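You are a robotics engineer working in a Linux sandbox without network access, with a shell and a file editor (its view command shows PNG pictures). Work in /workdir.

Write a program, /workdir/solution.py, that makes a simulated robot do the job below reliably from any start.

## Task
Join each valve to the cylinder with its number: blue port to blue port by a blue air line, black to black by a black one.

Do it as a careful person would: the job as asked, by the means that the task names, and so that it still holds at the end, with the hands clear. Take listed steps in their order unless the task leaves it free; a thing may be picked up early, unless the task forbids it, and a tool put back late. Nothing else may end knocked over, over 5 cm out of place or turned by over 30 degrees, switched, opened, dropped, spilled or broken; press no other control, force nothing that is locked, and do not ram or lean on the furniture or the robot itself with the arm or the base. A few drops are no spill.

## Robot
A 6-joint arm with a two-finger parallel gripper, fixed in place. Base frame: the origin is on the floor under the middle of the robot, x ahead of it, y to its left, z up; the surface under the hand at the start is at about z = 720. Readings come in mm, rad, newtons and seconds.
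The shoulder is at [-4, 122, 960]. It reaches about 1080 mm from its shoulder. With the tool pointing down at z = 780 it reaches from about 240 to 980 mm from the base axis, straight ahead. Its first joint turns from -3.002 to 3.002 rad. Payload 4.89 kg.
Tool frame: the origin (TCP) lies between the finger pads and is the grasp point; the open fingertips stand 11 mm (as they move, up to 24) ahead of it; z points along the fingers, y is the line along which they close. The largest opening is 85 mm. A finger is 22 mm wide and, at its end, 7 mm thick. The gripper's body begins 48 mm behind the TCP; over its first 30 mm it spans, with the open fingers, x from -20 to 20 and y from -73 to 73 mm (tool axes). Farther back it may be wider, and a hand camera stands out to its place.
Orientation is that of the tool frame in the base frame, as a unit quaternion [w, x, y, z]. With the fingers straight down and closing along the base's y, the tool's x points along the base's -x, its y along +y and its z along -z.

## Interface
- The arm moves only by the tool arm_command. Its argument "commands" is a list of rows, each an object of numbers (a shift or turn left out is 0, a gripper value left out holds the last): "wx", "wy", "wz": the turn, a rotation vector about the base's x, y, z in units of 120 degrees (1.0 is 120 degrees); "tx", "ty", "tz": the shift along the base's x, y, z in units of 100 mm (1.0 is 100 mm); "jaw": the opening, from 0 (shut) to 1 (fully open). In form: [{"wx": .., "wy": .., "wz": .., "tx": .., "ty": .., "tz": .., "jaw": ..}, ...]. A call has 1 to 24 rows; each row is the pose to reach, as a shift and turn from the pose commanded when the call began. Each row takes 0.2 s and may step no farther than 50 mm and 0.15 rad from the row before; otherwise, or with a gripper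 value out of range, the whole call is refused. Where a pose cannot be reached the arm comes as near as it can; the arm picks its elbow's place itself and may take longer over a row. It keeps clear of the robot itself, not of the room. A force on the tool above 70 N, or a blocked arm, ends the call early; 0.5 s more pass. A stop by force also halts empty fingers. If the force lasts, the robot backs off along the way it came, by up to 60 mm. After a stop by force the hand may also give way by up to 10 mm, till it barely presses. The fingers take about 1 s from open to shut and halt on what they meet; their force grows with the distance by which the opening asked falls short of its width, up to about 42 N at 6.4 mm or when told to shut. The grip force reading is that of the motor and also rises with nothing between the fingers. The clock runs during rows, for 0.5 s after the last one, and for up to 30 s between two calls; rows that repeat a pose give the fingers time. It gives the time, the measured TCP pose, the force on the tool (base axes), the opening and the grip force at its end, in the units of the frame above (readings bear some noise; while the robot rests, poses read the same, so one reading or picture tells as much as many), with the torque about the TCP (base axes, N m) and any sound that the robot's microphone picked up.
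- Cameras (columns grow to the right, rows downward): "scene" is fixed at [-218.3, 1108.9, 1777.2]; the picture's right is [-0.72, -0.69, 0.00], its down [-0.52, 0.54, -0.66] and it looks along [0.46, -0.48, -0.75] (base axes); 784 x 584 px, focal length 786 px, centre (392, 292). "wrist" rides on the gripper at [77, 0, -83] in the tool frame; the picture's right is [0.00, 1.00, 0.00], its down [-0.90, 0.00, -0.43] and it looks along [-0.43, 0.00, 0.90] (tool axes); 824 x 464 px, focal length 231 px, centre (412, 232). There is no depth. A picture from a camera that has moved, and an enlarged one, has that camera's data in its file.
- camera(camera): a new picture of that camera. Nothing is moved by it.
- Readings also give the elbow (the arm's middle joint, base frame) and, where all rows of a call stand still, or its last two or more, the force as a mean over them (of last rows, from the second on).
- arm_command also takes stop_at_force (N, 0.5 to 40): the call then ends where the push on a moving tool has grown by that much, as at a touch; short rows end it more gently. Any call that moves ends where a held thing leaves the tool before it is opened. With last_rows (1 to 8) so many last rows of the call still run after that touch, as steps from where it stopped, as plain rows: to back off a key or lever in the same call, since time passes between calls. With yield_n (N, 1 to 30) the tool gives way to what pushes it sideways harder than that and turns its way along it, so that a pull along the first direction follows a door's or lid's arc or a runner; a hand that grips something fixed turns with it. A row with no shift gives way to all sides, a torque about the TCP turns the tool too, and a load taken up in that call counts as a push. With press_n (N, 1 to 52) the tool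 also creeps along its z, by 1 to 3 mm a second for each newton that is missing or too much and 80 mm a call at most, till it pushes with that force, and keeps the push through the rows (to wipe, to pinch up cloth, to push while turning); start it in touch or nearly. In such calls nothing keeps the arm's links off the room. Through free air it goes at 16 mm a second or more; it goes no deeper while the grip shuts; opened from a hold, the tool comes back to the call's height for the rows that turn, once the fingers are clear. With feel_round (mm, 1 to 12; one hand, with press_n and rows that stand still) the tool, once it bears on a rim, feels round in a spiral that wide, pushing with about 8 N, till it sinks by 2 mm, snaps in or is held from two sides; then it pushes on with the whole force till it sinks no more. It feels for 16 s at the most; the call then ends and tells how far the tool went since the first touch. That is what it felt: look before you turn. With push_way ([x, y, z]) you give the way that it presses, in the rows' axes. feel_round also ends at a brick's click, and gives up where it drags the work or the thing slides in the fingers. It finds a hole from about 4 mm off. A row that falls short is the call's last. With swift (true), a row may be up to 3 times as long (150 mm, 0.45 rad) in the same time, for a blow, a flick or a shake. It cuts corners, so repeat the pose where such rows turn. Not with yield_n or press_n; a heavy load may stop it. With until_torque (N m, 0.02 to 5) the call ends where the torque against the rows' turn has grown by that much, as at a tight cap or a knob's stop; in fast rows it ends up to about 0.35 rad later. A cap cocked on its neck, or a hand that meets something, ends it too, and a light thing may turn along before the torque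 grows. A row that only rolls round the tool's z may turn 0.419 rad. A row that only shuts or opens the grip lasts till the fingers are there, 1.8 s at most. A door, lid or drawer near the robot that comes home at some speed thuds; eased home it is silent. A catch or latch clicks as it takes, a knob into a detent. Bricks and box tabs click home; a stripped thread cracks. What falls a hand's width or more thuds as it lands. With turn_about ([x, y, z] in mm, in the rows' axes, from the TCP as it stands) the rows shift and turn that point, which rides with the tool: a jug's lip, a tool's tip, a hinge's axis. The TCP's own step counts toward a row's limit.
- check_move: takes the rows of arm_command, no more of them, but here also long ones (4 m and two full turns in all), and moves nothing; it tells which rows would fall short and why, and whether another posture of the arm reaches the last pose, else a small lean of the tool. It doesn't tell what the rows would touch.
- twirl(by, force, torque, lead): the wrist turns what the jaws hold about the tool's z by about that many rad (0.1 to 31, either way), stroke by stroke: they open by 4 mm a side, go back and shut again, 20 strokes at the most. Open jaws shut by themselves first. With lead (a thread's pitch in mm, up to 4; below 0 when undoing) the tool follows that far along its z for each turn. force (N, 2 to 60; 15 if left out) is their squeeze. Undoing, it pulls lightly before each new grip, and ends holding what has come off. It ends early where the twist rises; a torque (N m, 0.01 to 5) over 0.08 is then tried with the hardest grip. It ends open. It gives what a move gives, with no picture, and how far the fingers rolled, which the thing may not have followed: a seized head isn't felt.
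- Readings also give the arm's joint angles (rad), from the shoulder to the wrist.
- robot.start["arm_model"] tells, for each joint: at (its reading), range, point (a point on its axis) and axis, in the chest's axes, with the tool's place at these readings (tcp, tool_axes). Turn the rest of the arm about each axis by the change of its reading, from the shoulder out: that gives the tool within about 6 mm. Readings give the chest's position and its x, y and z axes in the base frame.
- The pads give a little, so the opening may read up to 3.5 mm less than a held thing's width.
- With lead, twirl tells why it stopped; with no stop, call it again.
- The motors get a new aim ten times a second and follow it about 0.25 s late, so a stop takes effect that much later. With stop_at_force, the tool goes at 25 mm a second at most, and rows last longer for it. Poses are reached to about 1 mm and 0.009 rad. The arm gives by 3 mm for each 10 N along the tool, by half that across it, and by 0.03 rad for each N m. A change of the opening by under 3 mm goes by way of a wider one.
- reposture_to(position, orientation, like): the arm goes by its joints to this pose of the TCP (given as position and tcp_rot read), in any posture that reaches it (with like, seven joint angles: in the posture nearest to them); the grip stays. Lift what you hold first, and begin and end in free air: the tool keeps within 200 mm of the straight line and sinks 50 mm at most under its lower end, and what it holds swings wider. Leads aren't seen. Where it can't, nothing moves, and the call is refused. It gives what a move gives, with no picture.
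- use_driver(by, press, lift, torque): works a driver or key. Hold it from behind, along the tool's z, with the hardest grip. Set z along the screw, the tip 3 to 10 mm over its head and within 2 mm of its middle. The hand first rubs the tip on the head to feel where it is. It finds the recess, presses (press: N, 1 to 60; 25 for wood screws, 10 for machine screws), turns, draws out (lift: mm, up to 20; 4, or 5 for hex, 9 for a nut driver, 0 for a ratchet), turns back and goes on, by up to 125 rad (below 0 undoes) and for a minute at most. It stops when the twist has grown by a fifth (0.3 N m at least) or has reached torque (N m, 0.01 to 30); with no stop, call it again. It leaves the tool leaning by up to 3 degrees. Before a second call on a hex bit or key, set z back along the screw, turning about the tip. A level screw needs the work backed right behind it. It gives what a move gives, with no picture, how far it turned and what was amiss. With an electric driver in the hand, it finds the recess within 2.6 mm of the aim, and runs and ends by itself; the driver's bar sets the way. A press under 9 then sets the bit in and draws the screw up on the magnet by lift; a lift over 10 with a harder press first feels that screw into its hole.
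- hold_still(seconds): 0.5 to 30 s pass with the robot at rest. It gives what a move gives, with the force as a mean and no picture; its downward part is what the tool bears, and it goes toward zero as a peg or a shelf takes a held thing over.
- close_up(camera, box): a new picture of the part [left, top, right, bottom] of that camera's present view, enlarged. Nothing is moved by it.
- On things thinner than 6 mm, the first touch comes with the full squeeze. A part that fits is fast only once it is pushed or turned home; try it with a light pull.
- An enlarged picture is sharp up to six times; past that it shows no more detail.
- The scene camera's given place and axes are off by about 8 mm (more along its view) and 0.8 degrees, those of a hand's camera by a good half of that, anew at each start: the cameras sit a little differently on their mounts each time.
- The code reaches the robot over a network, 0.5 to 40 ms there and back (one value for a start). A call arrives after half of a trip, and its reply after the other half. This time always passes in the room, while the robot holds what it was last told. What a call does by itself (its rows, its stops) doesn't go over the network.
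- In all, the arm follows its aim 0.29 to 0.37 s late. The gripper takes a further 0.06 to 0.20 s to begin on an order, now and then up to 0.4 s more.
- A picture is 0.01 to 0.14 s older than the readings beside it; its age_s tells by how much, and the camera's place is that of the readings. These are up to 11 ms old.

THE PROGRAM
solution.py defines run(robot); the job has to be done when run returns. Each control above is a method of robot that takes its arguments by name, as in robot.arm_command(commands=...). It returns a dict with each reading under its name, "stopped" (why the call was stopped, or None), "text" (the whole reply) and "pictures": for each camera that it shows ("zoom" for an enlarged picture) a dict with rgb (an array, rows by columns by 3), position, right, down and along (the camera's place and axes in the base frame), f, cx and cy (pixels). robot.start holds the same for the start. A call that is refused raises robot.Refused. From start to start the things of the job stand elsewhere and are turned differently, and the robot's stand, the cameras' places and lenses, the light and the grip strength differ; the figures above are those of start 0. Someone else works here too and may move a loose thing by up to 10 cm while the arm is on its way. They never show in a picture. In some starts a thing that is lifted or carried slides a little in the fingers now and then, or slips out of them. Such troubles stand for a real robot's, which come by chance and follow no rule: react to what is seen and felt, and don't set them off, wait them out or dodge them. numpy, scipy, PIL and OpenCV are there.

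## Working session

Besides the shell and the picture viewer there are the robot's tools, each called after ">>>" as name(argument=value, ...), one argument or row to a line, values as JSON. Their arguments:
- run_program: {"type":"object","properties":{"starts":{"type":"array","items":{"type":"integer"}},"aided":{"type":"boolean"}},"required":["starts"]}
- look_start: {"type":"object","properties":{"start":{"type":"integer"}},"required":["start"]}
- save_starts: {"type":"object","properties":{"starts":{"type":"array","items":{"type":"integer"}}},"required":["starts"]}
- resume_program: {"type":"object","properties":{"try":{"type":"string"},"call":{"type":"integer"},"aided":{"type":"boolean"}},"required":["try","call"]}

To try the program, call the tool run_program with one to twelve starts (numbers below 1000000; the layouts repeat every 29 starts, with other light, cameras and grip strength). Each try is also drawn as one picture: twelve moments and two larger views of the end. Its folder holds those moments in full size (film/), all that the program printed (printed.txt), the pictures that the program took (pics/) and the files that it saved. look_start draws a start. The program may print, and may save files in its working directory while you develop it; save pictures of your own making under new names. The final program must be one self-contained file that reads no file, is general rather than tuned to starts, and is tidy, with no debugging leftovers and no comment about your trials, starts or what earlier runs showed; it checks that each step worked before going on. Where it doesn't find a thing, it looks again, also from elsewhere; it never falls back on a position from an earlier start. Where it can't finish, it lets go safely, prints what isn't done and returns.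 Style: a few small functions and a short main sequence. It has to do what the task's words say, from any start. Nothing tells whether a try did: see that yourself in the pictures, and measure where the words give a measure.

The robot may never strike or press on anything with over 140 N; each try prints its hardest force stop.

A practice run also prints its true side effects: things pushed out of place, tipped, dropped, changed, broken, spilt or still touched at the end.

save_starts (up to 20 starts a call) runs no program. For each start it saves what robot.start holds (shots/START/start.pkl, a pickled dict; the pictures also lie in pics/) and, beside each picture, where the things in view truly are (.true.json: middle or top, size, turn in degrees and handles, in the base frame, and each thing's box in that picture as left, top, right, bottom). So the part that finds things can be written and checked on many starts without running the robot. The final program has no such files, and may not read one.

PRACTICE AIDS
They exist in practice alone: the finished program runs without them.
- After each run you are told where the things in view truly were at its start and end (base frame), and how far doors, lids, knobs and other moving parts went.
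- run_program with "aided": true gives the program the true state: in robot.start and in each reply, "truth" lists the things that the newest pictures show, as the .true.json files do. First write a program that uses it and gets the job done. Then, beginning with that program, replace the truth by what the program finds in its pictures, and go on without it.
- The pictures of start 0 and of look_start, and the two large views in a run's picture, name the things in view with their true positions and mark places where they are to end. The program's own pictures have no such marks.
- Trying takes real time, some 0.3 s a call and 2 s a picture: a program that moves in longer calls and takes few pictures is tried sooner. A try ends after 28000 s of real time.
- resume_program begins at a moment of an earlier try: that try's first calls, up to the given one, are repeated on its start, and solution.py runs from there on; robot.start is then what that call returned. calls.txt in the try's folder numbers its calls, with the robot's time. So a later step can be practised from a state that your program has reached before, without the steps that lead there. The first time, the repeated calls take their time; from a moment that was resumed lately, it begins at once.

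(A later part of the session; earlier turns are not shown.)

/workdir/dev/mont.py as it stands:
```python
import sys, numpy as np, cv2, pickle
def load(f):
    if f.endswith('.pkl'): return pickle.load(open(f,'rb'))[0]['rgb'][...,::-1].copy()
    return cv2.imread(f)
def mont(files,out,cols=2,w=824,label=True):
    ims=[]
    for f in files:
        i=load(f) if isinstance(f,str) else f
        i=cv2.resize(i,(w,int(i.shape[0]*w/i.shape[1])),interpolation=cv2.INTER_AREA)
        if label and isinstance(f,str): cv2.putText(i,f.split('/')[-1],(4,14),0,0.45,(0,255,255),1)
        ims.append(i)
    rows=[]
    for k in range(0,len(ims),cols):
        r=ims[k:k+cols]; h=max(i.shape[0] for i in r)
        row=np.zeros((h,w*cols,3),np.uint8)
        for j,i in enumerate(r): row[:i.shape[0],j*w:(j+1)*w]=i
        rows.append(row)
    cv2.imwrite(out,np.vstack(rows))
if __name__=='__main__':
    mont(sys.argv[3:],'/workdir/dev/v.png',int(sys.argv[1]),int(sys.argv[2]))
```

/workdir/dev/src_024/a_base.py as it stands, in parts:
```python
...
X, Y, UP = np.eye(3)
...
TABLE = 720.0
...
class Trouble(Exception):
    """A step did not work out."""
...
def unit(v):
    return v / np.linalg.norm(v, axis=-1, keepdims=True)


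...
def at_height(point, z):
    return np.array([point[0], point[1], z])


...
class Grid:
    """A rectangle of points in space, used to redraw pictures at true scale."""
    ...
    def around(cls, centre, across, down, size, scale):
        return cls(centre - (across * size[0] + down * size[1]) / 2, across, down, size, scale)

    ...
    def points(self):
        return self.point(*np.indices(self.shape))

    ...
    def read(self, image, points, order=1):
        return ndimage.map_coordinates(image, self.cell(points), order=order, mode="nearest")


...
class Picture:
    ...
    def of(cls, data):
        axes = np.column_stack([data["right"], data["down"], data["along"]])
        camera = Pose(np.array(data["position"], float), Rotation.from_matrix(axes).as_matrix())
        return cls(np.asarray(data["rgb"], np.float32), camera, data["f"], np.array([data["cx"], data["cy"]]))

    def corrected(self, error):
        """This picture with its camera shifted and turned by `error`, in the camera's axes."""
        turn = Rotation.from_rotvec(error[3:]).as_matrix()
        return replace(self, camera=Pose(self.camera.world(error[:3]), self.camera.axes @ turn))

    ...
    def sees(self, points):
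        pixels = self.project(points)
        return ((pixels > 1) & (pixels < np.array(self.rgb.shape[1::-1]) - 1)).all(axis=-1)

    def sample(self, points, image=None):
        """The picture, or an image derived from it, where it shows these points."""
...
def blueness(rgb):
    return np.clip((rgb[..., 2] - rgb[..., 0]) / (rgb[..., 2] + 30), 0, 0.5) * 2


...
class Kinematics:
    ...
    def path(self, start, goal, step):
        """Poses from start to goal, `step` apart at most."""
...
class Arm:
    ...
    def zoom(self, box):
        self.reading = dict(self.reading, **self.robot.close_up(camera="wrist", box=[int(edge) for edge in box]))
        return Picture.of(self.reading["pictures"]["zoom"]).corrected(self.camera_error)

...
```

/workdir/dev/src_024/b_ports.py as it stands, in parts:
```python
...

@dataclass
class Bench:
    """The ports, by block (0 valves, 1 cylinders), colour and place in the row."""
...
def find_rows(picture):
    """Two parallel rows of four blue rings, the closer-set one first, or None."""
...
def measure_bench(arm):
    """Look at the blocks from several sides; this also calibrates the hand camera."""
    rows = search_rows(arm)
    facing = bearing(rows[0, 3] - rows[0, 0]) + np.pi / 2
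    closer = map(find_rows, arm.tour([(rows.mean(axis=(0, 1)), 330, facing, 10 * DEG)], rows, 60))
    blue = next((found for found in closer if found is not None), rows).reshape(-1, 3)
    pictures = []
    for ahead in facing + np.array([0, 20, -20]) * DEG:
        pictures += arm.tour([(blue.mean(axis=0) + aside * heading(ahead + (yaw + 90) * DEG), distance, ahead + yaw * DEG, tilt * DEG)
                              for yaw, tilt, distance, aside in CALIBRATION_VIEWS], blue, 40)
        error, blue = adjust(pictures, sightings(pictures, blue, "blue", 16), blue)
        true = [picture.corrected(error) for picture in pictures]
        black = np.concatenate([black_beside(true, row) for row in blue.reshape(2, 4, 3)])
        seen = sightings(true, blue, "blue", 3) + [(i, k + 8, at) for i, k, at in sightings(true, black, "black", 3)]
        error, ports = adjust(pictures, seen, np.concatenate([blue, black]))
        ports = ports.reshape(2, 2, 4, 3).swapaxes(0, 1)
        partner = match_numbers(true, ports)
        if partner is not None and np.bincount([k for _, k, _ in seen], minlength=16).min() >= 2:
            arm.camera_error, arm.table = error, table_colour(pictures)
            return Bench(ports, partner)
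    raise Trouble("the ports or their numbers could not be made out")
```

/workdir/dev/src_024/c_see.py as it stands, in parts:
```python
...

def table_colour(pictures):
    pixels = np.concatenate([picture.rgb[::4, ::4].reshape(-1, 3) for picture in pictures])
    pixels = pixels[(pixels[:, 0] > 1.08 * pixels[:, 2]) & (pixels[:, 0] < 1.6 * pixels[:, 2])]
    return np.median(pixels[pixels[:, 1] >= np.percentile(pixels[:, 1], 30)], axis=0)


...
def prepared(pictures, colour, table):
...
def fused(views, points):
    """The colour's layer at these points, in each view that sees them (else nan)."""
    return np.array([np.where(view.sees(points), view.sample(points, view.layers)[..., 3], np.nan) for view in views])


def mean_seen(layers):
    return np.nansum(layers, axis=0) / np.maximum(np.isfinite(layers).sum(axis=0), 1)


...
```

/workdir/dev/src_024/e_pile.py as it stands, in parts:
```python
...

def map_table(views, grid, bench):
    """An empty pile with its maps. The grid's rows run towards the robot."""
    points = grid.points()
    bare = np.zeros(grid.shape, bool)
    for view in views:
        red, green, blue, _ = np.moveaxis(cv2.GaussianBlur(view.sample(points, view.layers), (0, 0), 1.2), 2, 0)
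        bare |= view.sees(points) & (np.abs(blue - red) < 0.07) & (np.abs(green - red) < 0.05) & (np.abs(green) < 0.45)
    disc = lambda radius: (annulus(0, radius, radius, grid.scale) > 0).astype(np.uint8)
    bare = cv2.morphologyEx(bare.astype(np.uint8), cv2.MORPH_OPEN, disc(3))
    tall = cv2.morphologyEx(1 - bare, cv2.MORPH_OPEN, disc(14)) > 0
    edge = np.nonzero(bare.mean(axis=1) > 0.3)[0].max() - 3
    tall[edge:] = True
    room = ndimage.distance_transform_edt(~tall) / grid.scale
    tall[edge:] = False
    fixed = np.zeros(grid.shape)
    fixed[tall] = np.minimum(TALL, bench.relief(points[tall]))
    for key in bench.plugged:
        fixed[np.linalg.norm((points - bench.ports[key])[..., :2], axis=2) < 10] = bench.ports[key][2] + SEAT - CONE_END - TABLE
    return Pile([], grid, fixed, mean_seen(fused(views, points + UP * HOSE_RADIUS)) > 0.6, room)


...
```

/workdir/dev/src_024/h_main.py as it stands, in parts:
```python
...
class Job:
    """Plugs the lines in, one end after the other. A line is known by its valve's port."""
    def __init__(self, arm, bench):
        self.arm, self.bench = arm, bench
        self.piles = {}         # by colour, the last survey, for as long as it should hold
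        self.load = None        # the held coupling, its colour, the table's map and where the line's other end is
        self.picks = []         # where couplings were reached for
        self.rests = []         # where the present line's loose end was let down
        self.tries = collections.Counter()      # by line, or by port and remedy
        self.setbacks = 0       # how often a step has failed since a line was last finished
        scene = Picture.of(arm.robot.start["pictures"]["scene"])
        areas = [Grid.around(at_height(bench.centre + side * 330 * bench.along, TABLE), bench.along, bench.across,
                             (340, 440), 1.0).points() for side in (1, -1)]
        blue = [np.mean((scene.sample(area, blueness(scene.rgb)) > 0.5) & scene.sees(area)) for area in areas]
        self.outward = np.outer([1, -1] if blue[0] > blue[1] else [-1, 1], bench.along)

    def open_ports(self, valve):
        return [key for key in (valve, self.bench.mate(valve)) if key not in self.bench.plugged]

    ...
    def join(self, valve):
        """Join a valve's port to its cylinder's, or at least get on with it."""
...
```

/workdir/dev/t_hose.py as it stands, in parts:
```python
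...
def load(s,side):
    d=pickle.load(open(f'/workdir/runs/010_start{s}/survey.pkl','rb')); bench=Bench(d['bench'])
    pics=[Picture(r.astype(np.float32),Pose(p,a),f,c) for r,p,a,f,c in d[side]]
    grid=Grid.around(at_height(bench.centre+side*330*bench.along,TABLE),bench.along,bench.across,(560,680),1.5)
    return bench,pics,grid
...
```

View /workdir/dev/v.png

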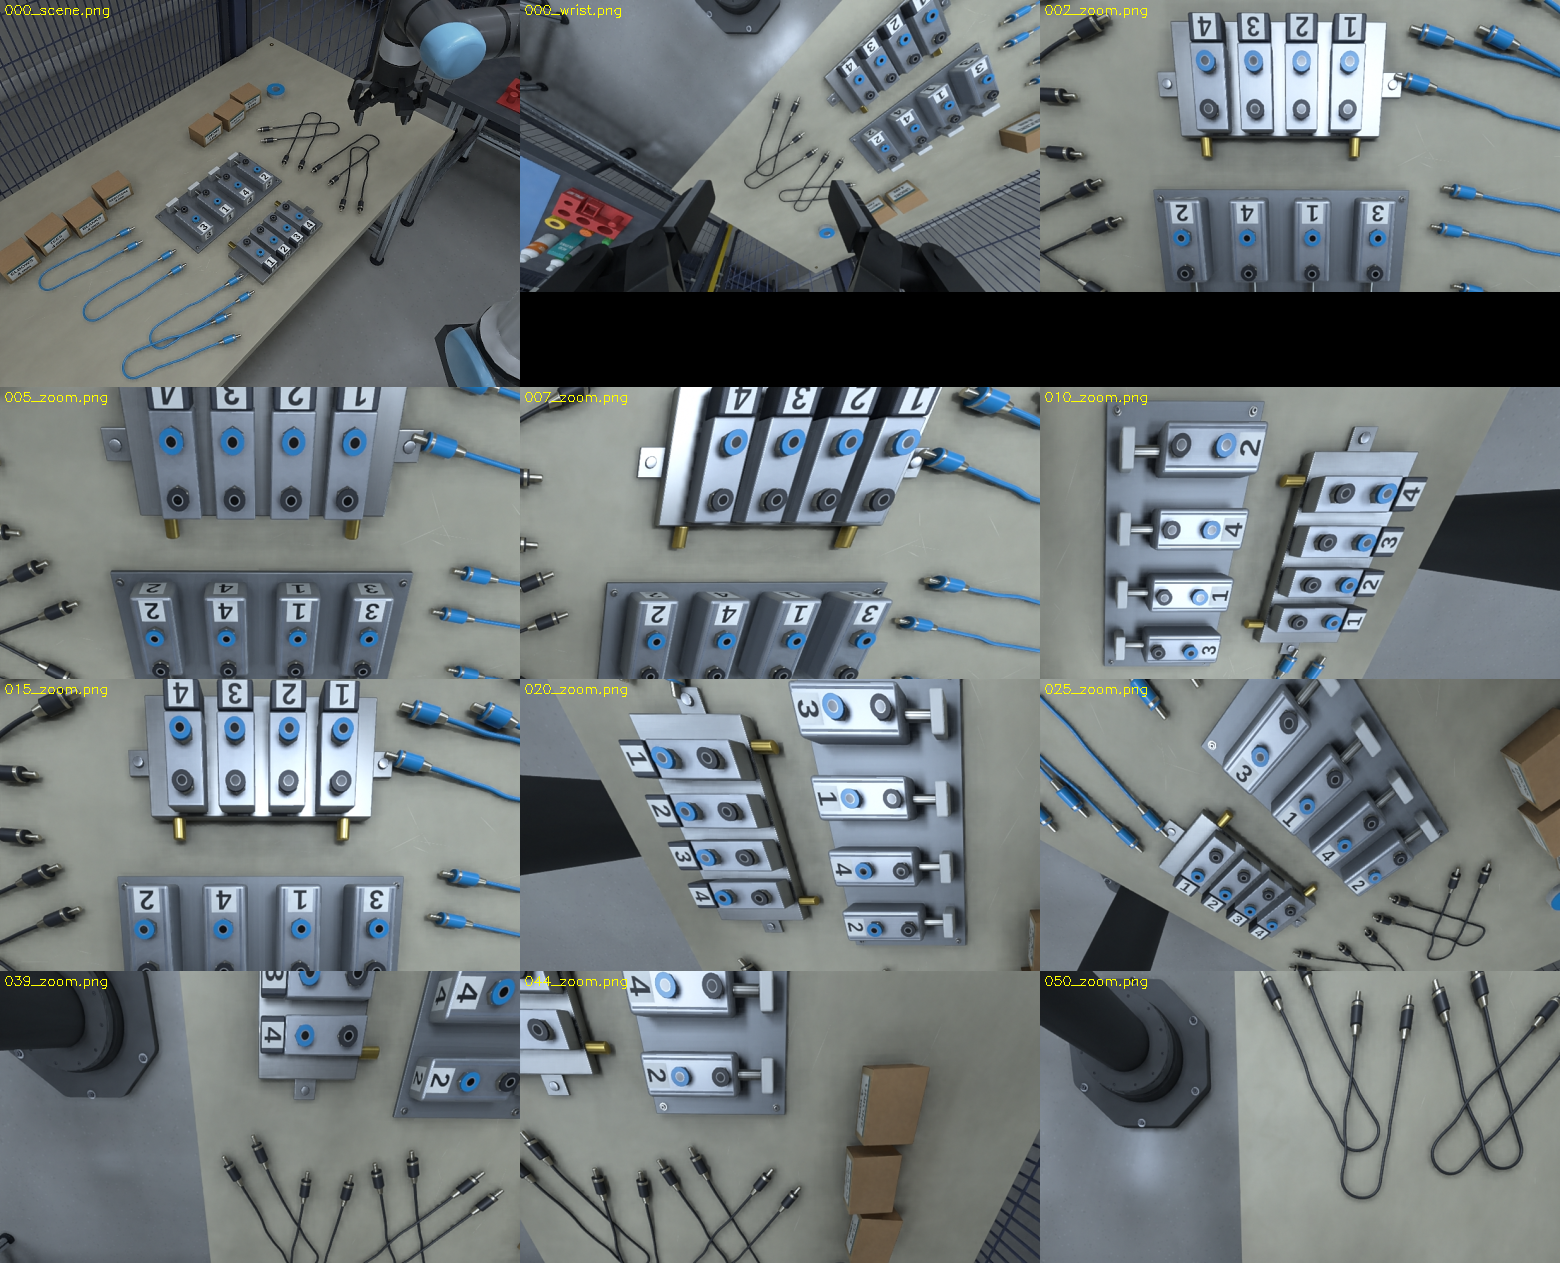

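```bash
cd /workdir; cat dev/off.py; cat > dev/t20.py <<'E'
import sys,glob,json,pickle,re
sys.path.insert(0,'/workdir/dev')
import numpy as np, cv2
np.set_printoptions(precision=2,suppress=True,linewidth=200)
ns={}
exec('\n'.join(open(f).read() for f in sorted(glob.glob('/workdir/src/*.py'))),ns); ns['log']=lambda *a:None
globals().update(ns)
def pic(f):
    d=json.load(open(f[:-3]+'json')); d['rgb']=cv2.imread(f)[...,::-1]; return Picture.of(d)
for r in sorted(glob.glob('/workdir/runs/02[2-4]*')):
    p,pa,e,t=pickle.load(open(r+'/bench.pkl','rb')); b=Bench(p,pa)
    fs=sorted(glob.glob(r+'/pics/*zoom.png'))[1:9]
    pics=[pic(f).corrected(e) for f in fs]
    out=[]
    for lo,w,h in [(220,100,240),(240,140,200),(260,180,240)]:
        pts=np.concatenate([Grid.around(at_height(b.centre+s*lo*b.along,TABLE),b.along,b.across,(w,h),0.25).points() for s in (1,-1)])
        px=np.concatenate([q.sample(pts)[q.sees(pts)] for q in pics])
        c=np.median(px[px[:,1]>=np.percentile(px[:,1],30)],axis=0)
        out+= [c/t,len(px)]
    print(r[-11:],t,*out)
E
python3 dev/t20.py
```

```text
import sys,pickle,json,time,glob; sys.path.insert(0,'/workdir/dev')
exec('\n'.join(open(f).read() for f in sorted(glob.glob('/workdir/src/*.py'))))
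from mont import mont
np.set_printoptions(precision=2,suppress=True,linewidth=200)
def log(*a): print(*a)
def undump(L): return [Picture(cv2.imdecode(r,1).astype(np.float32),Pose(p,a),f,c) for r,p,a,f,c in L]
def setup(run):
    s=int(run.rstrip('/').split('start')[-1])%29
    class R: start=pickle.load(open(f'/workdir/shots/{s}/start.pkl','rb'))
    arm=Arm(R); ports,partner,arm.camera_error,arm.table=pickle.load(open(f'{run}/bench.pkl','rb'))
    return arm,Bench(ports,partner)
def load_survey(run,n):
    arm,bench=setup(run); L,colour,outward,anchors,bench.plugged=pickle.load(open(f'{run}/sv{n:02d}.pkl','rb'))
    return arm,bench,prepared(undump(L),colour,arm.table),outward,[Coupling(a,-UP) for a in anchors]
def zoompic(run,n,arm):
    f=f'{run}/pics/{n:03d}_zoom.json'; d=json.load(open(f)); d['rgb']=cv2.imread(f[:-4]+'png')[...,::-1]; return Picture.of(d).corrected(arm.camera_error)
022_start15 [161. 151. 133.] [1.02 1.02 1.02] 10873 [1.03 1.03 1.03] 9947 [1.04 1.04 1.04] 12248
022_start22 [157. 148. 125.] [1.03 1.04 1.04] 10637 [1.03 1.04 1.05] 9632 [1.04 1.04 1.05] 11704
/022_start7 [136. 127. 108.] [1.02 1.02 1.  ] 10747 [1.02 1.02 1.  ] 9797 [1.02 1.02 1.  ] 11936
/022_start9 [154. 150. 133.] [1.02 1.02 1.03] 10719 [1.03 1.03 1.04] 9775 [1.02 1.03 1.03] 11935
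023_start30 [146. 134. 110.] [1.04 1.03 1.02] 10789 [1.04 1.04 1.03] 9840 [1.04 1.04 1.03] 12013
023_start31 [147. 142. 125.] [1.01 1.01 1.02] 10870 [1.   1.   1.02] 9860 [1.01 1.01 1.02] 12053
023_start33 [136. 127. 113.] [1.02 1.02 1.03] 10769 [1.02 1.02 1.03] 9870 [1.02 1.02 1.03] 12120
023_start35 [121. 117. 100.] [1.03 1.04 1.04] 10819 [1.04 1.04 1.04] 9977 [1.04 1.04 1.05] 12272
023_start37 [166. 158. 136.] [1.02 1.02 1.02] 10633 [1.03 1.03 1.03] 9704 [1.03 1.03 1.03] 11893
023_start40 [141. 133. 111.] [1.03 1.03 1.03] 10891 [1.02 1.03 1.02] 9907 [1.04 1.04 1.04] 12108
023_start41 [126. 123. 108.] [1.04 1.04 1.05] 10920 [1.03 1.04 1.04] 9937 [1.04 1.05 1.05] 12149
023_start45 [165. 166. 149.] [1.02 1.02 1.03] 10566 [1.02 1.03 1.03] 9613 [1.03 1.03 1.03] 11790
024_start32 [176. 167. 148.] [1. 1. 1.] 10901 [0.99 0.99 1.  ] 9959 [1. 1. 1.] 12188
024_start34 [91. 86. 69.] [1.64 1.81 2.16] 10489 [1.65 1.81 2.17] 9505 [1.65 1.81 2.17] 11509
024_start39 [143. 139. 123.] [1.   1.   1.02] 10806 [1.   1.   1.02] 9861 [1.02 1.01 1.03] 12033
024_start47 [175. 163. 141.] [1.05 1.05 1.03] 10691 [1.06 1.05 1.03] 9690 [1.06 1.05 1.03] 11781
024_start48 [135. 132. 116.] [1.01 1.01 1.01] 10612 [1.02 1.02 1.01] 9617 [1.02 1.02 1.02] 11718
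024_start49 [138. 136. 122.] [1.04 1.04 1.05] 11012 [1.06 1.06 1.06] 10088 [1.06 1.06 1.07] 12324
024_start52 [167. 160. 143.] [1.03 1.03 1.03] 10891 [1.03 1.04 1.03] 9960 [1.03 1.03 1.03] 12204
024_start53 [143. 135. 118.] [1.1  1.1  1.07] 10614 [1.1  1.1  1.06] 9640 [1.1  1.1  1.07] 11761
024_start55 [123. 122. 109.] [0.99 0.99 0.99] 10821 [0.98 0.98 0.99] 9881 [0.99 0.99 0.99] 12110
024_start56 [163. 151. 130.] [1.03 1.03 1.03] 11122 [1.04 1.04 1.04] 10434 [1.04 1.04 1.04] 12929
024_start57 [163. 156. 136.] [1.06 1.06 1.06] 10790 [1.07 1.07 1.06] 9817 [1.07 1.07 1.06] 12002
024_start70 [153. 143. 118.] [1.02 1.02 1.  ] 10759 [1.02 1.02 1.  ] 9833 [1.03 1.03 1.01] 12016
```

```bash
cd /workdir; python3 - <<'E'
import re
p='src/c_see.py'; s=open(p).read()
old=s[s.index('def table_colour'):s.index('@dataclass\nclass View')]
new='''def table_colour(pictures, bench):
    """The usual colour of the table on both sides of the blocks."""
    points = np.concatenate([Grid.around(at_height(bench.centre + side * bench.along, TABLE), bench.along, bench.across,
                                         (100, 240), 0.25).points() for side in (220, -220)])
    pixels = np.concatenate([picture.sample(points)[picture.sees(points)] for picture in pictures])
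    return np.median(pixels[pixels[:, 1] >= np.percentile(pixels[:, 1], 15)], axis=0)


'''
s=s.replace(old,new); open(p,'w').write(s)
p='src/b_ports.py'; s=open(p).read()
s=s.replace('''            arm.camera_error, arm.table = error, table_colour(pictures)
            return Bench(ports, partner)
''','''            bench = Bench(ports, partner)
            arm.camera_error, arm.table = error, table_colour(true, bench)
            return bench
''')
open(p,'w').write(s)
E
cat dev/lg.sh; sh dev/lg.sh runs/024_start52 | sed -n 1,400p | cut -c1-170 | awk '$1>=190 && $1<=700'
```

```text
#!/bin/sh
grep -vE "^[0-9]+ (hold|hover|grip|take|first|rest|scene|survey|second|caged|approach|standing)" /workdir/runs/$1/log.txt | sed -e 's/it sank and bears again, or is h//' -e 's/the force on the tool changed by as much as was asked; the commanded p//' | cut -c1-130grep: /workdir/runs/runs/024_start52/log.txt: No such file or directory
```

```bash
cd /workdir; cut -c1-150 runs/024_start52/log.txt | awk '$1>=190 && $1<=580' | grep -v " hold \| hover \|survey"; echo; cut -c1-150 runs/024_start52/log.txt | awk '$1>=1690 && $1<=2360' | grep -v " hold \| hover "
```

```text
196 approach 0.05 0.00 0.00 wind -79
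196 plug (1, 1, 2) 90 [0. 0.]
219 pressed [ 0.1 -1.3 -0. ] snap  it sank and bears again, or is h [0.3 0.3 7.3]
230 scene 2
252 web 1 5 1481 {'113': 36}
252 standing (1, 1, 3) 37 0.35 5.00
252 reseat (1, 1, 3) 1.00
252 approach 10.24 33.20 4.30 wind -107
265 grip 0.00 [ 0.3 -0.6  1. ]
297 web 2 5 1707 {'113': 12}
297 first [11.7, 9.5, 1.6, 2.1, 1.7, 1.7]
297 take 32 0 24.00 True 0.00
315 grip 13.50 [-0.2  0.  -0.3]
315 rest [  58. -234.]
343 approach 0.60 0.00 0.00 wind 69
343 plug (0, 1, 2) -20 [0. 0.]
368 pressed [ 0.3 -0.5 -0.5] snap  it sank and bears again, or is h [-0.1 -1.2  7. ]
378 scene 3
390 second [  30.4 -267.3] 0.00 0.38
390 take 40 0 24.00 True 0.38
411 grip 13.10 [ 0.1 -0.1  0.5]
420 approach 0.01 0.00 0.00 wind -43
420 plug (1, 1, 0) 100 [0. 0.]
442 pressed [-0.5 -1.  -0.2] snap  it sank and bears again, or is h [0.9 0.2 7.4]
453 scene 4
475 web 3 5 3016 {'113': 13}
475 uncover (1, 1, 3) 11 [ 2.5 -3.7 10.3]
488 pinch 2.80 [-0.4 -1.8  0.7]
491 stopped stopped in row 6: the force on the tool changed by as much as was asked; the commanded pos [ 1.  -0.9 -2.5] [484.4 683.5 852.7]
491 lifted 2.80 [ 1.6  1.4 43. ]
520 web 4 5 2955 {'113': 47}
520 standing (1, 1, 3) 22 0.31 7.00
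520 uncover (1, 1, 3) 46 [-2.7 -0.7 10.1]
534 pinch 2.60 [-0.1  0.7 -0.4]
537 stopped stopped in row 7: the force on the tool changed by as much as was asked; the commanded pos [ 1.9 -1.8 -1.2] [456.9 711.  843. ]
537 lifted 2.60 [-6.1  3.5 45.3]
566 web 5 5 3042 {'113': 17}
566 standing (1, 1, 3) 7 0.36 9.00
566 uncover (1, 1, 3) 13 [ 7.3 -1.6 13.7]

1691 approach 6.91 16.90 0.30 wind 133
1691 plug (1, 0, 3) -10 [ 7.3 27. ]
1710 pressed [ 0.1 -0.7 -0.2] snap  it sank and bears again, or is h [ 0.2 -1.1  6.9]
1718 stopped stopped in row 8: the force on the tool changed by as much as was asked; the commanded pos [ 0.2  0.2 -1.6] [397.4 640.3 895.6]
1726 scene 14
1744 web 13 5 21962 {'100': 50}
1744 uncover (1, 0, 0) 50 [-0.1  0.7  5.2]
1766 pinch 3.60 [-0.4  0.8  1.6]
1771 stopped stopped in row 12: the force on the tool changed by as much as was asked; the commanded po [ 0.   0.6 -1.8] [595.1 531.9 888.4]
1771 lifted 3.40 [ 0.5 -1.7 94.2]
1795 web 14 5 21920 {'100': 64}
1795 standing (1, 0, 0) 28 0.27 11.00
1795 uncover (1, 0, 0) 63 [ 1.  -3.2 10.8]
1813 pinch 2.10 [-0.  -0.6 -0.1]
1818 stopped stopped in row 11: the force on the tool changed by as much as was asked; the commanded po [-0.7 -1.4 -1.8] [542.8 543.  879. ]
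1818 lifted 2.10 [-24.9  22.1  75.3]
1842 web 15 5 21579 {'100': 58}
1842 standing (1, 0, 0) 68 0.29 9.00
1842 uncover (1, 0, 0) 47 [ 0.8  4.3 13.4]
1858 pinch 2.90 [-1.2  0.3  0.7]
1860 stopped stopped in row 4: the force on the tool changed by as much as was asked; the commanded pos [ 0.4  0.  -0.5] [589.5 540.  814.3]
1860 lifted 2.90 [ 0.6  0.7 20.1]
1889 web 16 5 21339 {'100': 57}
1889 standing (1, 0, 0) 64 0.29 9.00
1889 first []
1889 draw [ 34.8 325.6] [46.5 99.7]
1906 pinch 3.20 [-2.7  0.7  0.4]
1914 lifted 3.20 [-103.3   37.6    5.9]
1947 web 17 5 21647 {'100': 54}
1947 standing (1, 0, 0) 59 0.29 3.00
1947 uncover (1, 0, 0) 45 [ 2.   3.7 12.8]
1963 pinch 2.80 [ 0.1 -1.  -1. ]
1965 stopped stopped in row 4: the force on the tool changed by as much as was asked; the commanded pos [ 0.1  0.  -1. ] [592.  539.8 816.4]
1965 lifted 2.80 [ 1.6 -0.9 20.7]
1994 web 18 5 21561 {'100': 70}
1994 standing (1, 0, 0) 63 0.29 3.00
1994 uncover (1, 0, 0) 59 [ 3.   2.2 12.4]
2010 pinch 3.20 [ 0.  -0.7  1. ]
2012 stopped stopped in row 5: the force on the tool changed by as much as was asked; the commanded pos [-0.2 -0.2 -0.5] [592.4 539.7 820. ]
2012 lifted 3.20 [ 0.6  0.4 25.8]
2041 web 19 5 21632 {'100': 81}
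2041 standing (1, 0, 0) 51 0.29 8.50
2041 uncover (1, 0, 0) 72 [ 3.3  1.1 11.4]
2057 pinch 2.60 [ 1.3 -0.3  2.1]
2059 stopped stopped in row 5: the force on the tool changed by as much as was asked; the commanded pos [ 0.   0.  -0.3] [593.2 538.  822.3]
2059 lifted 2.60 [ 0.   0.1 28.1]
2088 web 20 5 21651 {'100': 81}
2088 standing (1, 0, 0) 40 0.30 9.50
2100 survey 12 5s blue (0.54,0.51 0.79/0.59 b0.0)
2100 first []
2100 draw [ 67.8 386. ] [77.8 77.8]
2122 stopped stopped in row 24: the force on the tool changed by as much as was asked; the commanded po [-0.8  0.1  0.7] [151.7 784.2 748. ]
2123 pinch 2.10 [-0.4  0.3  4.4]
2131 lifted 2.10 [-110.1   -1.2    4. ]
2159 web 21 5 21751 {'100': 82}
2159 standing (1, 0, 0) 41 0.29 10.50
2159 uncover (1, 0, 0) 76 [ 4.2  0.3 10.5]
2175 pinch 2.90 [-0.5 -0.2 -0.2]
2177 stopped stopped in row 5: the force on the tool changed by as much as was asked; the commanded pos [ 0.6  0.6 -1. ] [595.6 536.4 820.8]
2177 lifted 2.90 [ 1.  -0.1 26.6]
2206 web 22 5 21690 {'100': 67}
2206 standing (1, 0, 0) 16 0.29 3.00
2206 uncover (1, 0, 0) 63 [ 4.7 -0.1  8.9]
2222 pinch 3.00 [ 0.4 -0.7  0.7]
2224 stopped stopped in row 4: the force on the tool changed by as much as was asked; the commanded pos [-0.5 -0.5 -0.4] [597.  535.6 817.1]
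2224 lifted 3.00 [ 1.   0.6 22.9]
2254 web 23 5 21686 {'002': 1, '100': 55}
2254 standing (1, 0, 0) 12 0.30 3.00
2254 uncover (1, 0, 0) 53 [ 5.5 -0.8  8.9]
2269 pinch 2.70 [0.1 0.3 0.4]
2272 stopped stopped in row 5: the force on the tool changed by as much as was asked; the commanded pos [ 0.1 -0.1 -1.8] [593.1 536.  825.5]
2272 lifted 2.70 [-1.5 -0.5 31.3]
2301 web 24 5 21875 {'100': 71}
2301 standing (1, 0, 0) 23 0.28 8.00
2313 survey 13 5s blue (0.56,- 0.71/0.00 b0.0) (0.52,- 0.69/0.00 b0.0)
2313 first [-0.9, 0.2]
2313 take 32 15 24.00 True 1.20
2328 grip 13.90 [0.  0.  0.4]
2328 rest [ 98. 282.]
2357 approach 1.09 1.90 0.30 wind -79
2357 plug (0, 0, 2) 10 [9.9 9.9]
```

>>> save_starts(
  starts=[100,101,102,103,104,105,106,107,108,109,110,111,112,113,114,115,116,117,118,119],
)

```text
shots/100: start.pkl, pics/000_scene.true.json, pics/000_wrist.true.json
shots/101: start.pkl, pics/000_scene.true.json, pics/000_wrist.true.json
shots/102: start.pkl, pics/000_scene.true.json, pics/000_wrist.true.json
shots/103: start.pkl, pics/000_scene.true.json, pics/000_wrist.true.json
shots/104: start.pkl, pics/000_scene.true.json, pics/000_wrist.true.json
shots/105: start.pkl, pics/000_scene.true.json, pics/000_wrist.true.json
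shots/106: start.pkl, pics/000_scene.true.json, pics/000_wrist.true.json
shots/107: start.pkl, pics/000_scene.true.json, pics/000_wrist.true.json
shots/108: start.pkl, pics/000_scene.true.json, pics/000_wrist.true.json
shots/109: start.pkl, pics/000_scene.true.json, pics/000_wrist.true.json
shots/110: start.pkl, pics/000_scene.true.json, pics/000_wrist.true.json
shots/111: start.pkl, pics/000_scene.true.json, pics/000_wrist.true.json
shots/112: start.pkl, pics/000_scene.true.json, pics/000_wrist.true.json
shots/113: start.pkl, pics/000_scene.true.json, pics/000_wrist.true.json
shots/114: start.pkl, pics/000_scene.true.json, pics/000_wrist.true.json
shots/115: start.pkl, pics/000_scene.true.json, pics/000_wrist.true.json
shots/116: start.pkl, pics/000_scene.true.json, pics/000_wrist.true.json
shots/117: start.pkl, pics/000_scene.true.json, pics/000_wrist.true.json
shots/118: start.pkl, pics/000_scene.true.json, pics/000_wrist.true.json
shots/119: start.pkl, pics/000_scene.true.json, pics/000_wrist.true.json
```

>>> save_starts(
  starts=[120,121,122,123,124,125,126,127,128,129,130,131,132,133,134,135,136,137,138,139],
)

```text
shots/120: start.pkl, pics/000_scene.true.json, pics/000_wrist.true.json
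shots/121: start.pkl, pics/000_scene.true.json, pics/000_wrist.true.json
shots/122: start.pkl, pics/000_scene.true.json, pics/000_wrist.true.json
shots/123: start.pkl, pics/000_scene.true.json, pics/000_wrist.true.json
shots/124: start.pkl, pics/000_scene.true.json, pics/000_wrist.true.json
shots/125: start.pkl, pics/000_scene.true.json, pics/000_wrist.true.json
shots/126: start.pkl, pics/000_scene.true.json, pics/000_wrist.true.json
shots/127: start.pkl, pics/000_scene.true.json, pics/000_wrist.true.json
shots/128: start.pkl, pics/000_scene.true.json, pics/000_wrist.true.json
shots/129: start.pkl, pics/000_scene.true.json, pics/000_wrist.true.json
shots/130: start.pkl, pics/000_scene.true.json, pics/000_wrist.true.json
shots/131: start.pkl, pics/000_scene.true.json, pics/000_wrist.true.json
shots/132: start.pkl, pics/000_scene.true.json, pics/000_wrist.true.json
shots/133: start.pkl, pics/000_scene.true.json, pics/000_wrist.true.json
shots/134: start.pkl, pics/000_scene.true.json, pics/000_wrist.true.json
shots/135: start.pkl, pics/000_scene.true.json, pics/000_wrist.true.json
shots/136: start.pkl, pics/000_scene.true.json, pics/000_wrist.true.json
shots/137: start.pkl, pics/000_scene.true.json, pics/000_wrist.true.json
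shots/138: start.pkl, pics/000_scene.true.json, pics/000_wrist.true.json
shots/139: start.pkl, pics/000_scene.true.json, pics/000_wrist.true.json
```

>>> save_starts(
  starts=[140,141,142,143,144,145,146,147,148,149,150,151,152,153,154,155,156,157,158,159],
)

```text
shots/140: start.pkl, pics/000_scene.true.json, pics/000_wrist.true.json
shots/141: start.pkl, pics/000_scene.true.json, pics/000_wrist.true.json
shots/142: start.pkl, pics/000_scene.true.json, pics/000_wrist.true.json
shots/143: start.pkl, pics/000_scene.true.json, pics/000_wrist.true.json
shots/144: start.pkl, pics/000_scene.true.json, pics/000_wrist.true.json
shots/145: start.pkl, pics/000_scene.true.json, pics/000_wrist.true.json
shots/146: start.pkl, pics/000_scene.true.json, pics/000_wrist.true.json
shots/147: start.pkl, pics/000_scene.true.json, pics/000_wrist.true.json
shots/148: start.pkl, pics/000_scene.true.json, pics/000_wrist.true.json
shots/149: start.pkl, pics/000_scene.true.json, pics/000_wrist.true.json
shots/150: start.pkl, pics/000_scene.true.json, pics/000_wrist.true.json
shots/151: start.pkl, pics/000_scene.true.json, pics/000_wrist.true.json
shots/152: start.pkl, pics/000_scene.true.json, pics/000_wrist.true.json
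shots/153: start.pkl, pics/000_scene.true.json, pics/000_wrist.true.json
shots/154: start.pkl, pics/000_scene.true.json, pics/000_wrist.true.json
shots/155: start.pkl, pics/000_scene.true.json, pics/000_wrist.true.json
shots/156: start.pkl, pics/000_scene.true.json, pics/000_wrist.true.json
shots/157: start.pkl, pics/000_scene.true.json, pics/000_wrist.true.json
shots/158: start.pkl, pics/000_scene.true.json, pics/000_wrist.true.json
shots/159: start.pkl, pics/000_scene.true.json, pics/000_wrist.true.json
```

```bash
cd /workdir; cat > dev/t21.py <<'E'
exec(open('/workdir/dev/off.py').read())
import os
res=[]
for s in list(range(29))+list(range(100,160)):
    st=pickle.load(open(f'shots/{s}/start.pkl','rb'))
    out={}
    for cam,d in st['pictures'].items():
        out[cam]=find_rows(Picture.of(d))
    rows=out['scene'] if out['scene'] is not None else out['wrist']
    if rows is None: print(s,'NO ROWS'); continue
    side=np.cross(UP,unit(rows[0,3]-rows[0,0]))*40
    ports=np.stack([rows,rows-side*np.sign(side@(rows[0,0]-rows[1,0]))],axis=1)
    b=Bench(ports)
    class A:
        class robot: start=st
    j=Job(A,b)
    scene=Picture.of(st['pictures']['scene'])
    areas = [Grid.around(at_height(b.centre + side * 330 * b.along, TABLE), b.along, b.across,(340, 440), 1.0).points() for side in (1, -1)]
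    blue = [np.mean((scene.sample(area, blueness(scene.rgb)) > 0.5) & scene.sees(area)) for area in areas]
    w=Picture.of(st['pictures']['wrist'])
    try: t=table_colour([w],b)
    except Exception as e: t=np.zeros(3)+1
    ts=table_colour([scene],b)
    g=w.rgb.mean(axis=2); noise=np.median(np.abs(g-cv2.medianBlur(g,3))[g>80]); nz=np.median(np.abs(cv2.Laplacian(g,-1))[g>80])
    sharp=np.percentile(np.abs(cv2.Laplacian(cv2.GaussianBlur(g,(0,0),0.7),-1)),99.5)/np.percentile(np.abs(cv2.Laplacian(cv2.GaussianBlur(g,(0,0),2.5),-1)),99.5)
    print(s,s%29,''.join('x' if out[c] is None else '+' for c in('scene','wrist')),np.array(blue)*100,'W',t.round().astype(int),f'{t[0]/t[2]:.2f} {t[1]/t[2]:.2f} nz{nz:.1f} sh{sharp:.1f} f{w.focal:.0f}','S',ts.round().astype(int),f'{ts[0]/ts[2]:.2f}')
E
python3 dev/t21.py 2>&1 | grep -v Warn
```

```text
0 0 ++ [6.12 0.01] W [155 150 134] 1.16 1.12 nz2.7 sh6.0 f231 S [152 146 132] 1.15
1 1 ++ [6.45 1.1 ] W [151 142 120] 1.27 1.19 nz2.7 sh5.3 f231 S [179 182 166] 1.08
2 2 +x [5.73 0.  ] W [211 194 164] 1.29 1.18 nz3.7 sh12.0 f231 S [166 154 132] 1.26
3 3 ++ [4.47 0.  ] W [135 131 117] 1.16 1.12 nz3.0 sh11.5 f231 S [132 124 109] 1.21
4 4 +x [4.48 0.  ] W [126 125 110] 1.15 1.14 nz3.0 sh10.6 f231 S [152 141 120] 1.26
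5 5 ++ [5.64 0.  ] W [157 143 118] 1.34 1.22 nz2.7 sh5.8 f231 S [173 167 141] 1.23
6 6 ++ [3.51 0.  ] W [194 177 142] 1.37 1.25 nz3.0 sh9.5 f231 S [168 159 130] 1.29
7 7 ++ [4.13 0.  ] W [172 160 135] 1.28 1.19 nz2.3 sh6.0 f231 S [141 135 115] 1.23
8 8 +x [2.39 0.  ] W [158 144 115] 1.37 1.25 nz3.3 sh15.5 f231 S [133 123 101] 1.32
9 9 +x [4.71 0.  ] W [169 165 149] 1.13 1.11 nz2.7 sh5.6 f231 S [149 142 124] 1.20
10 10 ++ [2.21 0.  ] W [160 155 136] 1.17 1.14 nz3.0 sh9.4 f231 S [156 143 120] 1.30
11 11 +x [6.48 0.  ] W [173 170 158] 1.10 1.08 nz2.7 sh8.7 f231 S [175 173 155] 1.13
12 12 ++ [2.13 0.  ] W [158 145 122] 1.29 1.18 nz3.0 sh10.0 f231 S [144 135 112] 1.29
13 13 +x [5.6  0.14] W [170 157 131] 1.29 1.20 nz2.7 sh9.2 f231 S [153 147 126] 1.22
14 14 ++ [3.09 0.  ] W [183 162 136] 1.35 1.20 nz3.0 sh7.5 f231 S [147 136 117] 1.25
15 15 ++ [5.42 0.14] W [170 159 140] 1.21 1.14 nz3.0 sh7.8 f231 S [162 154 134] 1.21
16 16 +x [5.76 0.06] W [141 134 119] 1.19 1.12 nz3.0 sh11.7 f231 S [148 146 134] 1.11
17 17 ++ [5.41 0.  ] W [165 165 152] 1.08 1.08 nz3.3 sh9.4 f231 S [140 131 117] 1.19
18 18 +x [2.51 0.  ] W [175 175 155] 1.13 1.13 nz3.0 sh7.2 f231 S [149 144 128] 1.16
19 19 ++ [5.89 0.25] W [142 129 107] 1.33 1.21 nz2.7 sh8.8 f231 S [151 140 119] 1.28
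20 20 ++ [3.71 0.  ] W [206 196 164] 1.26 1.19 nz3.7 sh9.9 f231 S [171 165 137] 1.25
21 21 ++ [4.41 0.01] W [187 176 158] 1.18 1.12 nz3.3 sh11.3 f231 S [197 188 168] 1.17
22 22 ++ [5.68 0.25] W [156 146 124] 1.25 1.18 nz2.7 sh7.3 f231 S [158 146 123] 1.28
23 23 ++ [3.39 0.  ] W [156 148 126] 1.23 1.18 nz3.0 sh12.0 f231 S [142 135 118] 1.20
24 24 +x [5.97 0.  ] W [156 150 130] 1.20 1.15 nz2.7 sh9.2 f231 S [147 140 121] 1.21
25 25 +x [4.67 0.24] W [176 169 147] 1.20 1.15 nz2.7 sh7.4 f231 S [185 177 157] 1.17
26 26 ++ [1.73 0.  ] W [157 149 129] 1.21 1.15 nz2.7 sh5.2 f231 S [152 145 126] 1.21
27 27 +x [3.43 0.  ] W [113 117 111] 1.02 1.06 nz2.7 sh6.9 f231 S [207 186 158] 1.31
28 28 +x [4.95 0.  ] W [174 162 136] 1.28 1.19 nz2.7 sh5.6 f231 S [169 171 153] 1.10
100 13 ++ [7.76 0.  ] W [169 154 121] 1.40 1.28 nz2.7 sh5.1 f231 S [170 160 130] 1.31
101 14 +x [2.29 0.  ] W [155 143 119] 1.31 1.21 nz2.3 sh5.9 f231 S [170 157 135] 1.26
102 15 +x [6.14 0.18] W [148 142 127] 1.16 1.12 nz2.7 sh8.9 f231 S [146 143 131] 1.11
103 16 ++ [4.45 0.  ] W [136 129 107] 1.28 1.21 nz3.0 sh8.9 f231 S [136 129 108] 1.26
104 17 ++ [6.83 0.  ] W [160 154 141] 1.13 1.09 nz3.0 sh9.7 f231 S [137 135 119] 1.15
105 18 ++ [2.72 0.  ] W [142 131 110] 1.29 1.19 nz2.7 sh8.9 f231 S [143 134 115] 1.24
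106 19 ++ [6.18 0.25] W [136 132 123] 1.10 1.07 nz3.0 sh10.9 f231 S [138 137 127] 1.08
107 20 ++ [4.44 0.  ] W [193 194 172] 1.12 1.13 nz4.0 sh8.7 f231 S [153 150 132] 1.16
108 21 +x [1.5 0. ] W [173 158 137] 1.26 1.16 nz3.0 sh5.1 f231 S [141 129 110] 1.28
109 22 ++ [5.45 0.  ] W [179 172 155] 1.16 1.11 nz3.0 sh10.6 f231 S [165 162 149] 1.11
110 23 +x [5.12 0.  ] W [176 170 147] 1.20 1.16 nz2.7 sh7.7 f231 S [162 156 136] 1.19
111 24 ++ [4.37 0.  ] W [148 141 118] 1.25 1.20 nz2.7 sh9.5 f231 S [168 154 124] 1.35
112 25 ++ [4.72 0.09] W [182 179 165] 1.10 1.09 nz3.3 sh12.3 f231 S [203 203 188] 1.08
113 26 +x [7.87 0.  ] W [123 122 108] 1.14 1.13 nz2.7 sh5.1 f231 S [157 156 145] 1.08
114 27 +x [5.02 0.21] W [192 184 160] 1.20 1.15 nz3.0 sh8.0 f231 S [200 193 175] 1.14
115 28 +x [4.85 0.  ] W [106 102  99] 1.07 1.03 nz2.7 sh8.4 f231 S [169 165 151] 1.12
116 0 ++ [2.7 0. ] W [139 128 106] 1.31 1.21 nz2.7 sh9.2 f231 S [149 138 115] 1.30
117 1 +x [6.44 1.14] W [190 181 149] 1.28 1.21 nz3.0 sh8.1 f231 S [194 186 161] 1.21
118 2 +x [5.59 0.  ] W [174 175 166] 1.05 1.05 nz3.0 sh5.7 f231 S [134 130 121] 1.10
119 3 ++ [5.77 0.  ] W [163 157 135] 1.20 1.16 nz3.0 sh10.3 f231 S [141 139 122] 1.15
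120 4 ++ [3.97 0.  ] W [133 121  99] 1.35 1.22 nz2.7 sh9.7 f231 S [141 131 111] 1.28
121 5 ++ [4.81 0.09] W [165 151 115] 1.43 1.31 nz2.7 sh8.8 f231 S [143 130 111] 1.29
122 6 ++ [2.9 0. ] W [210 200 176] 1.19 1.14 nz3.7 sh15.0 f231 S [184 177 154] 1.20
123 7 +x [1.12 0.  ] W [195 178 148] 1.32 1.21 nz4.0 sh15.1 f231 S [171 152 123] 1.39
124 8 +x [6.36 0.  ] W [165 160 146] 1.13 1.09 nz3.0 sh8.0 f231 S [136 133 124] 1.10
125 9 +x [4.49 0.02] W [148 141 122] 1.21 1.15 nz2.7 sh8.2 f231 S [157 146 121] 1.30
126 10 ++ [2.89 0.  ] W [139 128 111] 1.26 1.15 nz2.7 sh9.3 f231 S [192 184 165] 1.16
127 11 ++ [6.48 0.25] W [164 156 132] 1.24 1.18 nz3.3 sh14.0 f231 S [152 140 115] 1.32
128 12 ++ [6.69 1.54] W [187 183 156] 1.20 1.17 nz3.3 sh8.6 f231 S [169 164 148] 1.14
129 13 ++ [4.98 0.  ] W [154 153 144] 1.07 1.06 nz2.7 sh5.6 f231 S [155 142 126] 1.22
130 14 ++ [4.48 0.01] W [209 199 174] 1.20 1.14 nz4.7 sh13.4 f231 S [144 131 113] 1.28
131 15 +x [4.67 0.  ] W [166 162 142] 1.17 1.14 nz2.7 sh5.0 f231 S [165 155 132] 1.25
132 16 +x [2.15 0.  ] W [103 103  96] 1.07 1.07 nz3.3 sh12.0 f231 S [141 135 118] 1.19
133 17 +x [2.67 0.  ] W [196 193 168] 1.16 1.15 nz3.0 sh6.6 f231 S [194 184 155] 1.25
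134 18 +x [5.68 0.  ] W [170 158 130] 1.31 1.21 nz3.0 sh9.4 f231 S [175 166 140] 1.25
135 19 ++ [4.98 0.16] W [196 189 171] 1.15 1.11 nz3.7 sh11.5 f231 S [199 182 157] 1.27
136 20 +x [3.77 0.  ] W [163 154 132] 1.24 1.17 nz2.7 sh7.5 f231 S [170 162 139] 1.22
137 21 +x [3.15 0.  ] W [164 152 122] 1.35 1.24 nz2.7 sh10.1 f231 S [206 193 157] 1.31
138 22 ++ [5.17 0.  ] W [188 181 153] 1.23 1.18 nz3.0 sh9.0 f231 S [155 148 128] 1.21
139 23 ++ [4.36 0.  ] W [144 139 119] 1.21 1.17 nz2.7 sh10.9 f231 S [162 153 132] 1.22
140 24 ++ [3.75 0.19] W [183 173 146] 1.25 1.19 nz3.3 sh7.9 f231 S [173 154 126] 1.37
141 25 ++ [5.29 0.  ] W [152 154 138] 1.11 1.12 nz2.7 sh8.1 f231 S [134 131 116] 1.15
142 26 ++ [4.86 0.  ] W [175 169 147] 1.19 1.15 nz2.7 sh9.7 f231 S [184 186 167] 1.10
143 27 ++ [5.57 0.  ] W [187 187 174] 1.08 1.08 nz3.3 sh10.6 f231 S [151 156 148] 1.02
144 28 ++ [4.9 0. ] W [132 124 108] 1.21 1.14 nz3.0 sh12.8 f231 S [130 119 102] 1.28
145 0 ++ [4.48 0.  ] W [156 146 127] 1.22 1.15 nz2.7 sh6.6 f231 S [155 146 127] 1.22
146 1 ++ [3.09 0.  ] W [144 138 121] 1.19 1.14 nz3.3 sh12.9 f231 S [144 138 121] 1.19
147 2 +x [3.93 0.  ] W [43 58 64] 0.67 0.89 nz3.0 sh10.7 f231 S [153 146 131] 1.17
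148 3 +x [3.16 0.  ] W [131 132 122] 1.08 1.09 nz2.7 sh11.3 f231 S [146 144 131] 1.12
149 4 +x [3.53 0.  ] W [168 158 139] 1.20 1.13 nz3.0 sh8.1 f231 S [175 162 139] 1.26
150 5 ++ [5.4 0. ] W [152 149 130] 1.17 1.15 nz2.7 sh5.4 f231 S [137 137 120] 1.14
151 6 ++ [5.13 0.  ] W [146 137 114] 1.29 1.21 nz3.0 sh13.7 f231 S [155 150 127] 1.22
152 7 ++ [4.29 0.  ] W [144 137 124] 1.16 1.10 nz3.0 sh9.4 f231 S [152 143 128] 1.19
153 8 ++ [5.1  0.13] W [148 140 127] 1.16 1.10 nz3.0 sh10.1 f231 S [142 133 120] 1.19
154 9 +x [5.36 0.  ] W [152 147 133] 1.14 1.11 nz2.3 sh6.9 f231 S [169 166 150] 1.12
155 10 ++ [3.86 0.  ] W [132 127 108] 1.22 1.17 nz3.0 sh13.3 f231 S [140 134 115] 1.22
156 11 +x [5.52 0.23] W [209 201 171] 1.22 1.17 nz3.3 sh8.9 f231 S [192 183 156] 1.23
157 12 +x [5.43 0.  ] W [151 148 136] 1.11 1.09 nz3.7 sh13.2 f231 S [162 157 143] 1.13
158 13 +x [3.76 0.  ] W [137 140 134] 1.02 1.05 nz2.7 sh5.5 f231 S [151 148 138] 1.10
159 14 +x [4.82 0.12] W [119 119 102] 1.17 1.17 nz3.0 sh9.7 f231 S [156 150 126] 1.23
```

```bash
cd /workdir; python3 - <<'E'
p='src/h_main.py'; s=open(p).read()
old=s[s.index('        scene = Picture.of(arm.robot.start'):s.index('    def open_ports')]
new='''        self.outward = pile_sides(Picture.of(arm.robot.start["pictures"]["scene"]), bench)

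'''
s=s.replace(old,new); open(p,'w').write(s)
p='src/e_pile.py'; s=open(p).read()
s=s.replace('''def map_table(views, grid, bench):''','''def pile_sides(picture, bench):
    """For each colour, the direction from the blocks to its lines."""
    views = prepared([picture], "blue", table_colour([picture], bench))
    areas = [Grid.around(at_height(bench.centre + side * bench.along, TABLE), bench.along, bench.across, (340, 300), 1.0)
             for side in (330, -330)]
    ahead, behind = (np.mean(fused(views, area.points()) > 0.9) for area in areas)
    return np.outer([1, -1] if ahead > behind else [-1, 1], bench.along)


def map_table(views, grid, bench):''')
s=s.replace('''    edge = np.nonzero(bare.mean(axis=1) > 0.3)[0].max() - 3
''','''    rows = np.flatnonzero(bare.mean(axis=1) > 0.3)
    if not len(rows):
        raise Trouble("the table could not be made out")
    edge = rows[-1] - 3
''')
open(p,'w').write(s)
E
cat > dev/t22.py <<'E'
exec(open('/workdir/dev/off.py').read())
o=[]
for s in list(range(29))+list(range(100,160)):
    st=pickle.load(open(f'shots/{s}/start.pkl','rb'))
    scene=Picture.of(st['pictures']['scene']); rows=find_rows(scene)
    side=np.cross(UP,unit(rows[0,3]-rows[0,0]))*40
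    b=bench=Bench(np.stack([rows,rows-side*np.sign(side@(rows[0,0]-rows[1,0]))],axis=1))
    views = prepared([scene], "blue", table_colour([scene], bench))
    areas = [Grid.around(at_height(bench.centre + side * bench.along, TABLE), bench.along, bench.across, (340, 300), 1.0) for side in (330, -330)]
    v=[100*np.mean(fused(views, area.points()) > 0.9) for area in areas]
    o.append(v); assert pile_sides(scene,b)[0]@b.along>0
o=np.array(o); print(o[:,0].min(),o[:,0].max(),o[:,1].max(),np.sort(o[:,1])[-8:])
E
python3 dev/t22.py
```

```text
0.5017488138268333 6.722459835738155 1.412690835046424 [0.21 0.21 0.26 0.27 0.29 0.8  0.88 1.41]
```

```bash
cd /workdir; cat > dev/t22.py <<'E'
exec(open('/workdir/dev/off.py').read())
o=[]
for s in list(range(29))+list(range(100,160)):
    st=pickle.load(open(f'shots/{s}/start.pkl','rb'))
    scene=Picture.of(st['pictures']['scene']); rows=find_rows(scene)
    side=np.cross(UP,unit(rows[0,3]-rows[0,0]))*40
    b=bench=Bench(np.stack([rows,rows-side*np.sign(side@(rows[0,0]-rows[1,0]))],axis=1))
    views = prepared([scene], "blue", table_colour([scene], bench))
    areas = [Grid.around(at_height(bench.centre + side * bench.along, TABLE), bench.along, bench.across, (340, 300), 1.0) for side in (330, -330)]
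    v=[100*ndimage.white_tophat(mean_seen(fused(views, area.points())),13).mean() for area in areas]
    o.append(v)
o=np.array(o); print(np.sort(o[:,0])[:8],o[:,0].max(),np.sort(o[:,1])[-8:],(o[:,0]/o[:,1]).min())
E
python3 dev/t22.py
```

```text
[1.97 2.3  2.62 2.88 2.92 3.15 3.31 3.37] 7.714256751924949 [0.08 0.08 0.09 0.09 0.09 0.19 0.21 0.3 ] 22.60241967184228/workdir/dev/t22.py:12: RuntimeWarning: divide by zero encountered in divide
  o=np.array(o); print(np.sort(o[:,0])[:8],o[:,0].max(),np.sort(o[:,1])[-8:],(o[:,0]/o[:,1]).min())
```

```bash
cd /workdir; python3 - <<'E'
p='src/e_pile.py'; s=open(p).read()
s=s.replace('''    ahead, behind = (np.mean(fused(views, area.points()) > 0.9) for area in areas)
''','''    ahead, behind = (ndimage.white_tophat(mean_seen(fused(views, area.points())), 13).mean() for area in areas)
''').replace('"""For each colour, the direction from the blocks to its lines."""','"""For each colour, the direction from the blocks to its lines; the blue ones are where most thin blue things are."""')
open(p,'w').write(s)
E
./build.sh dev/hooks.py; cp -r src dev/src_025
```

```text
1759 solution.py
```

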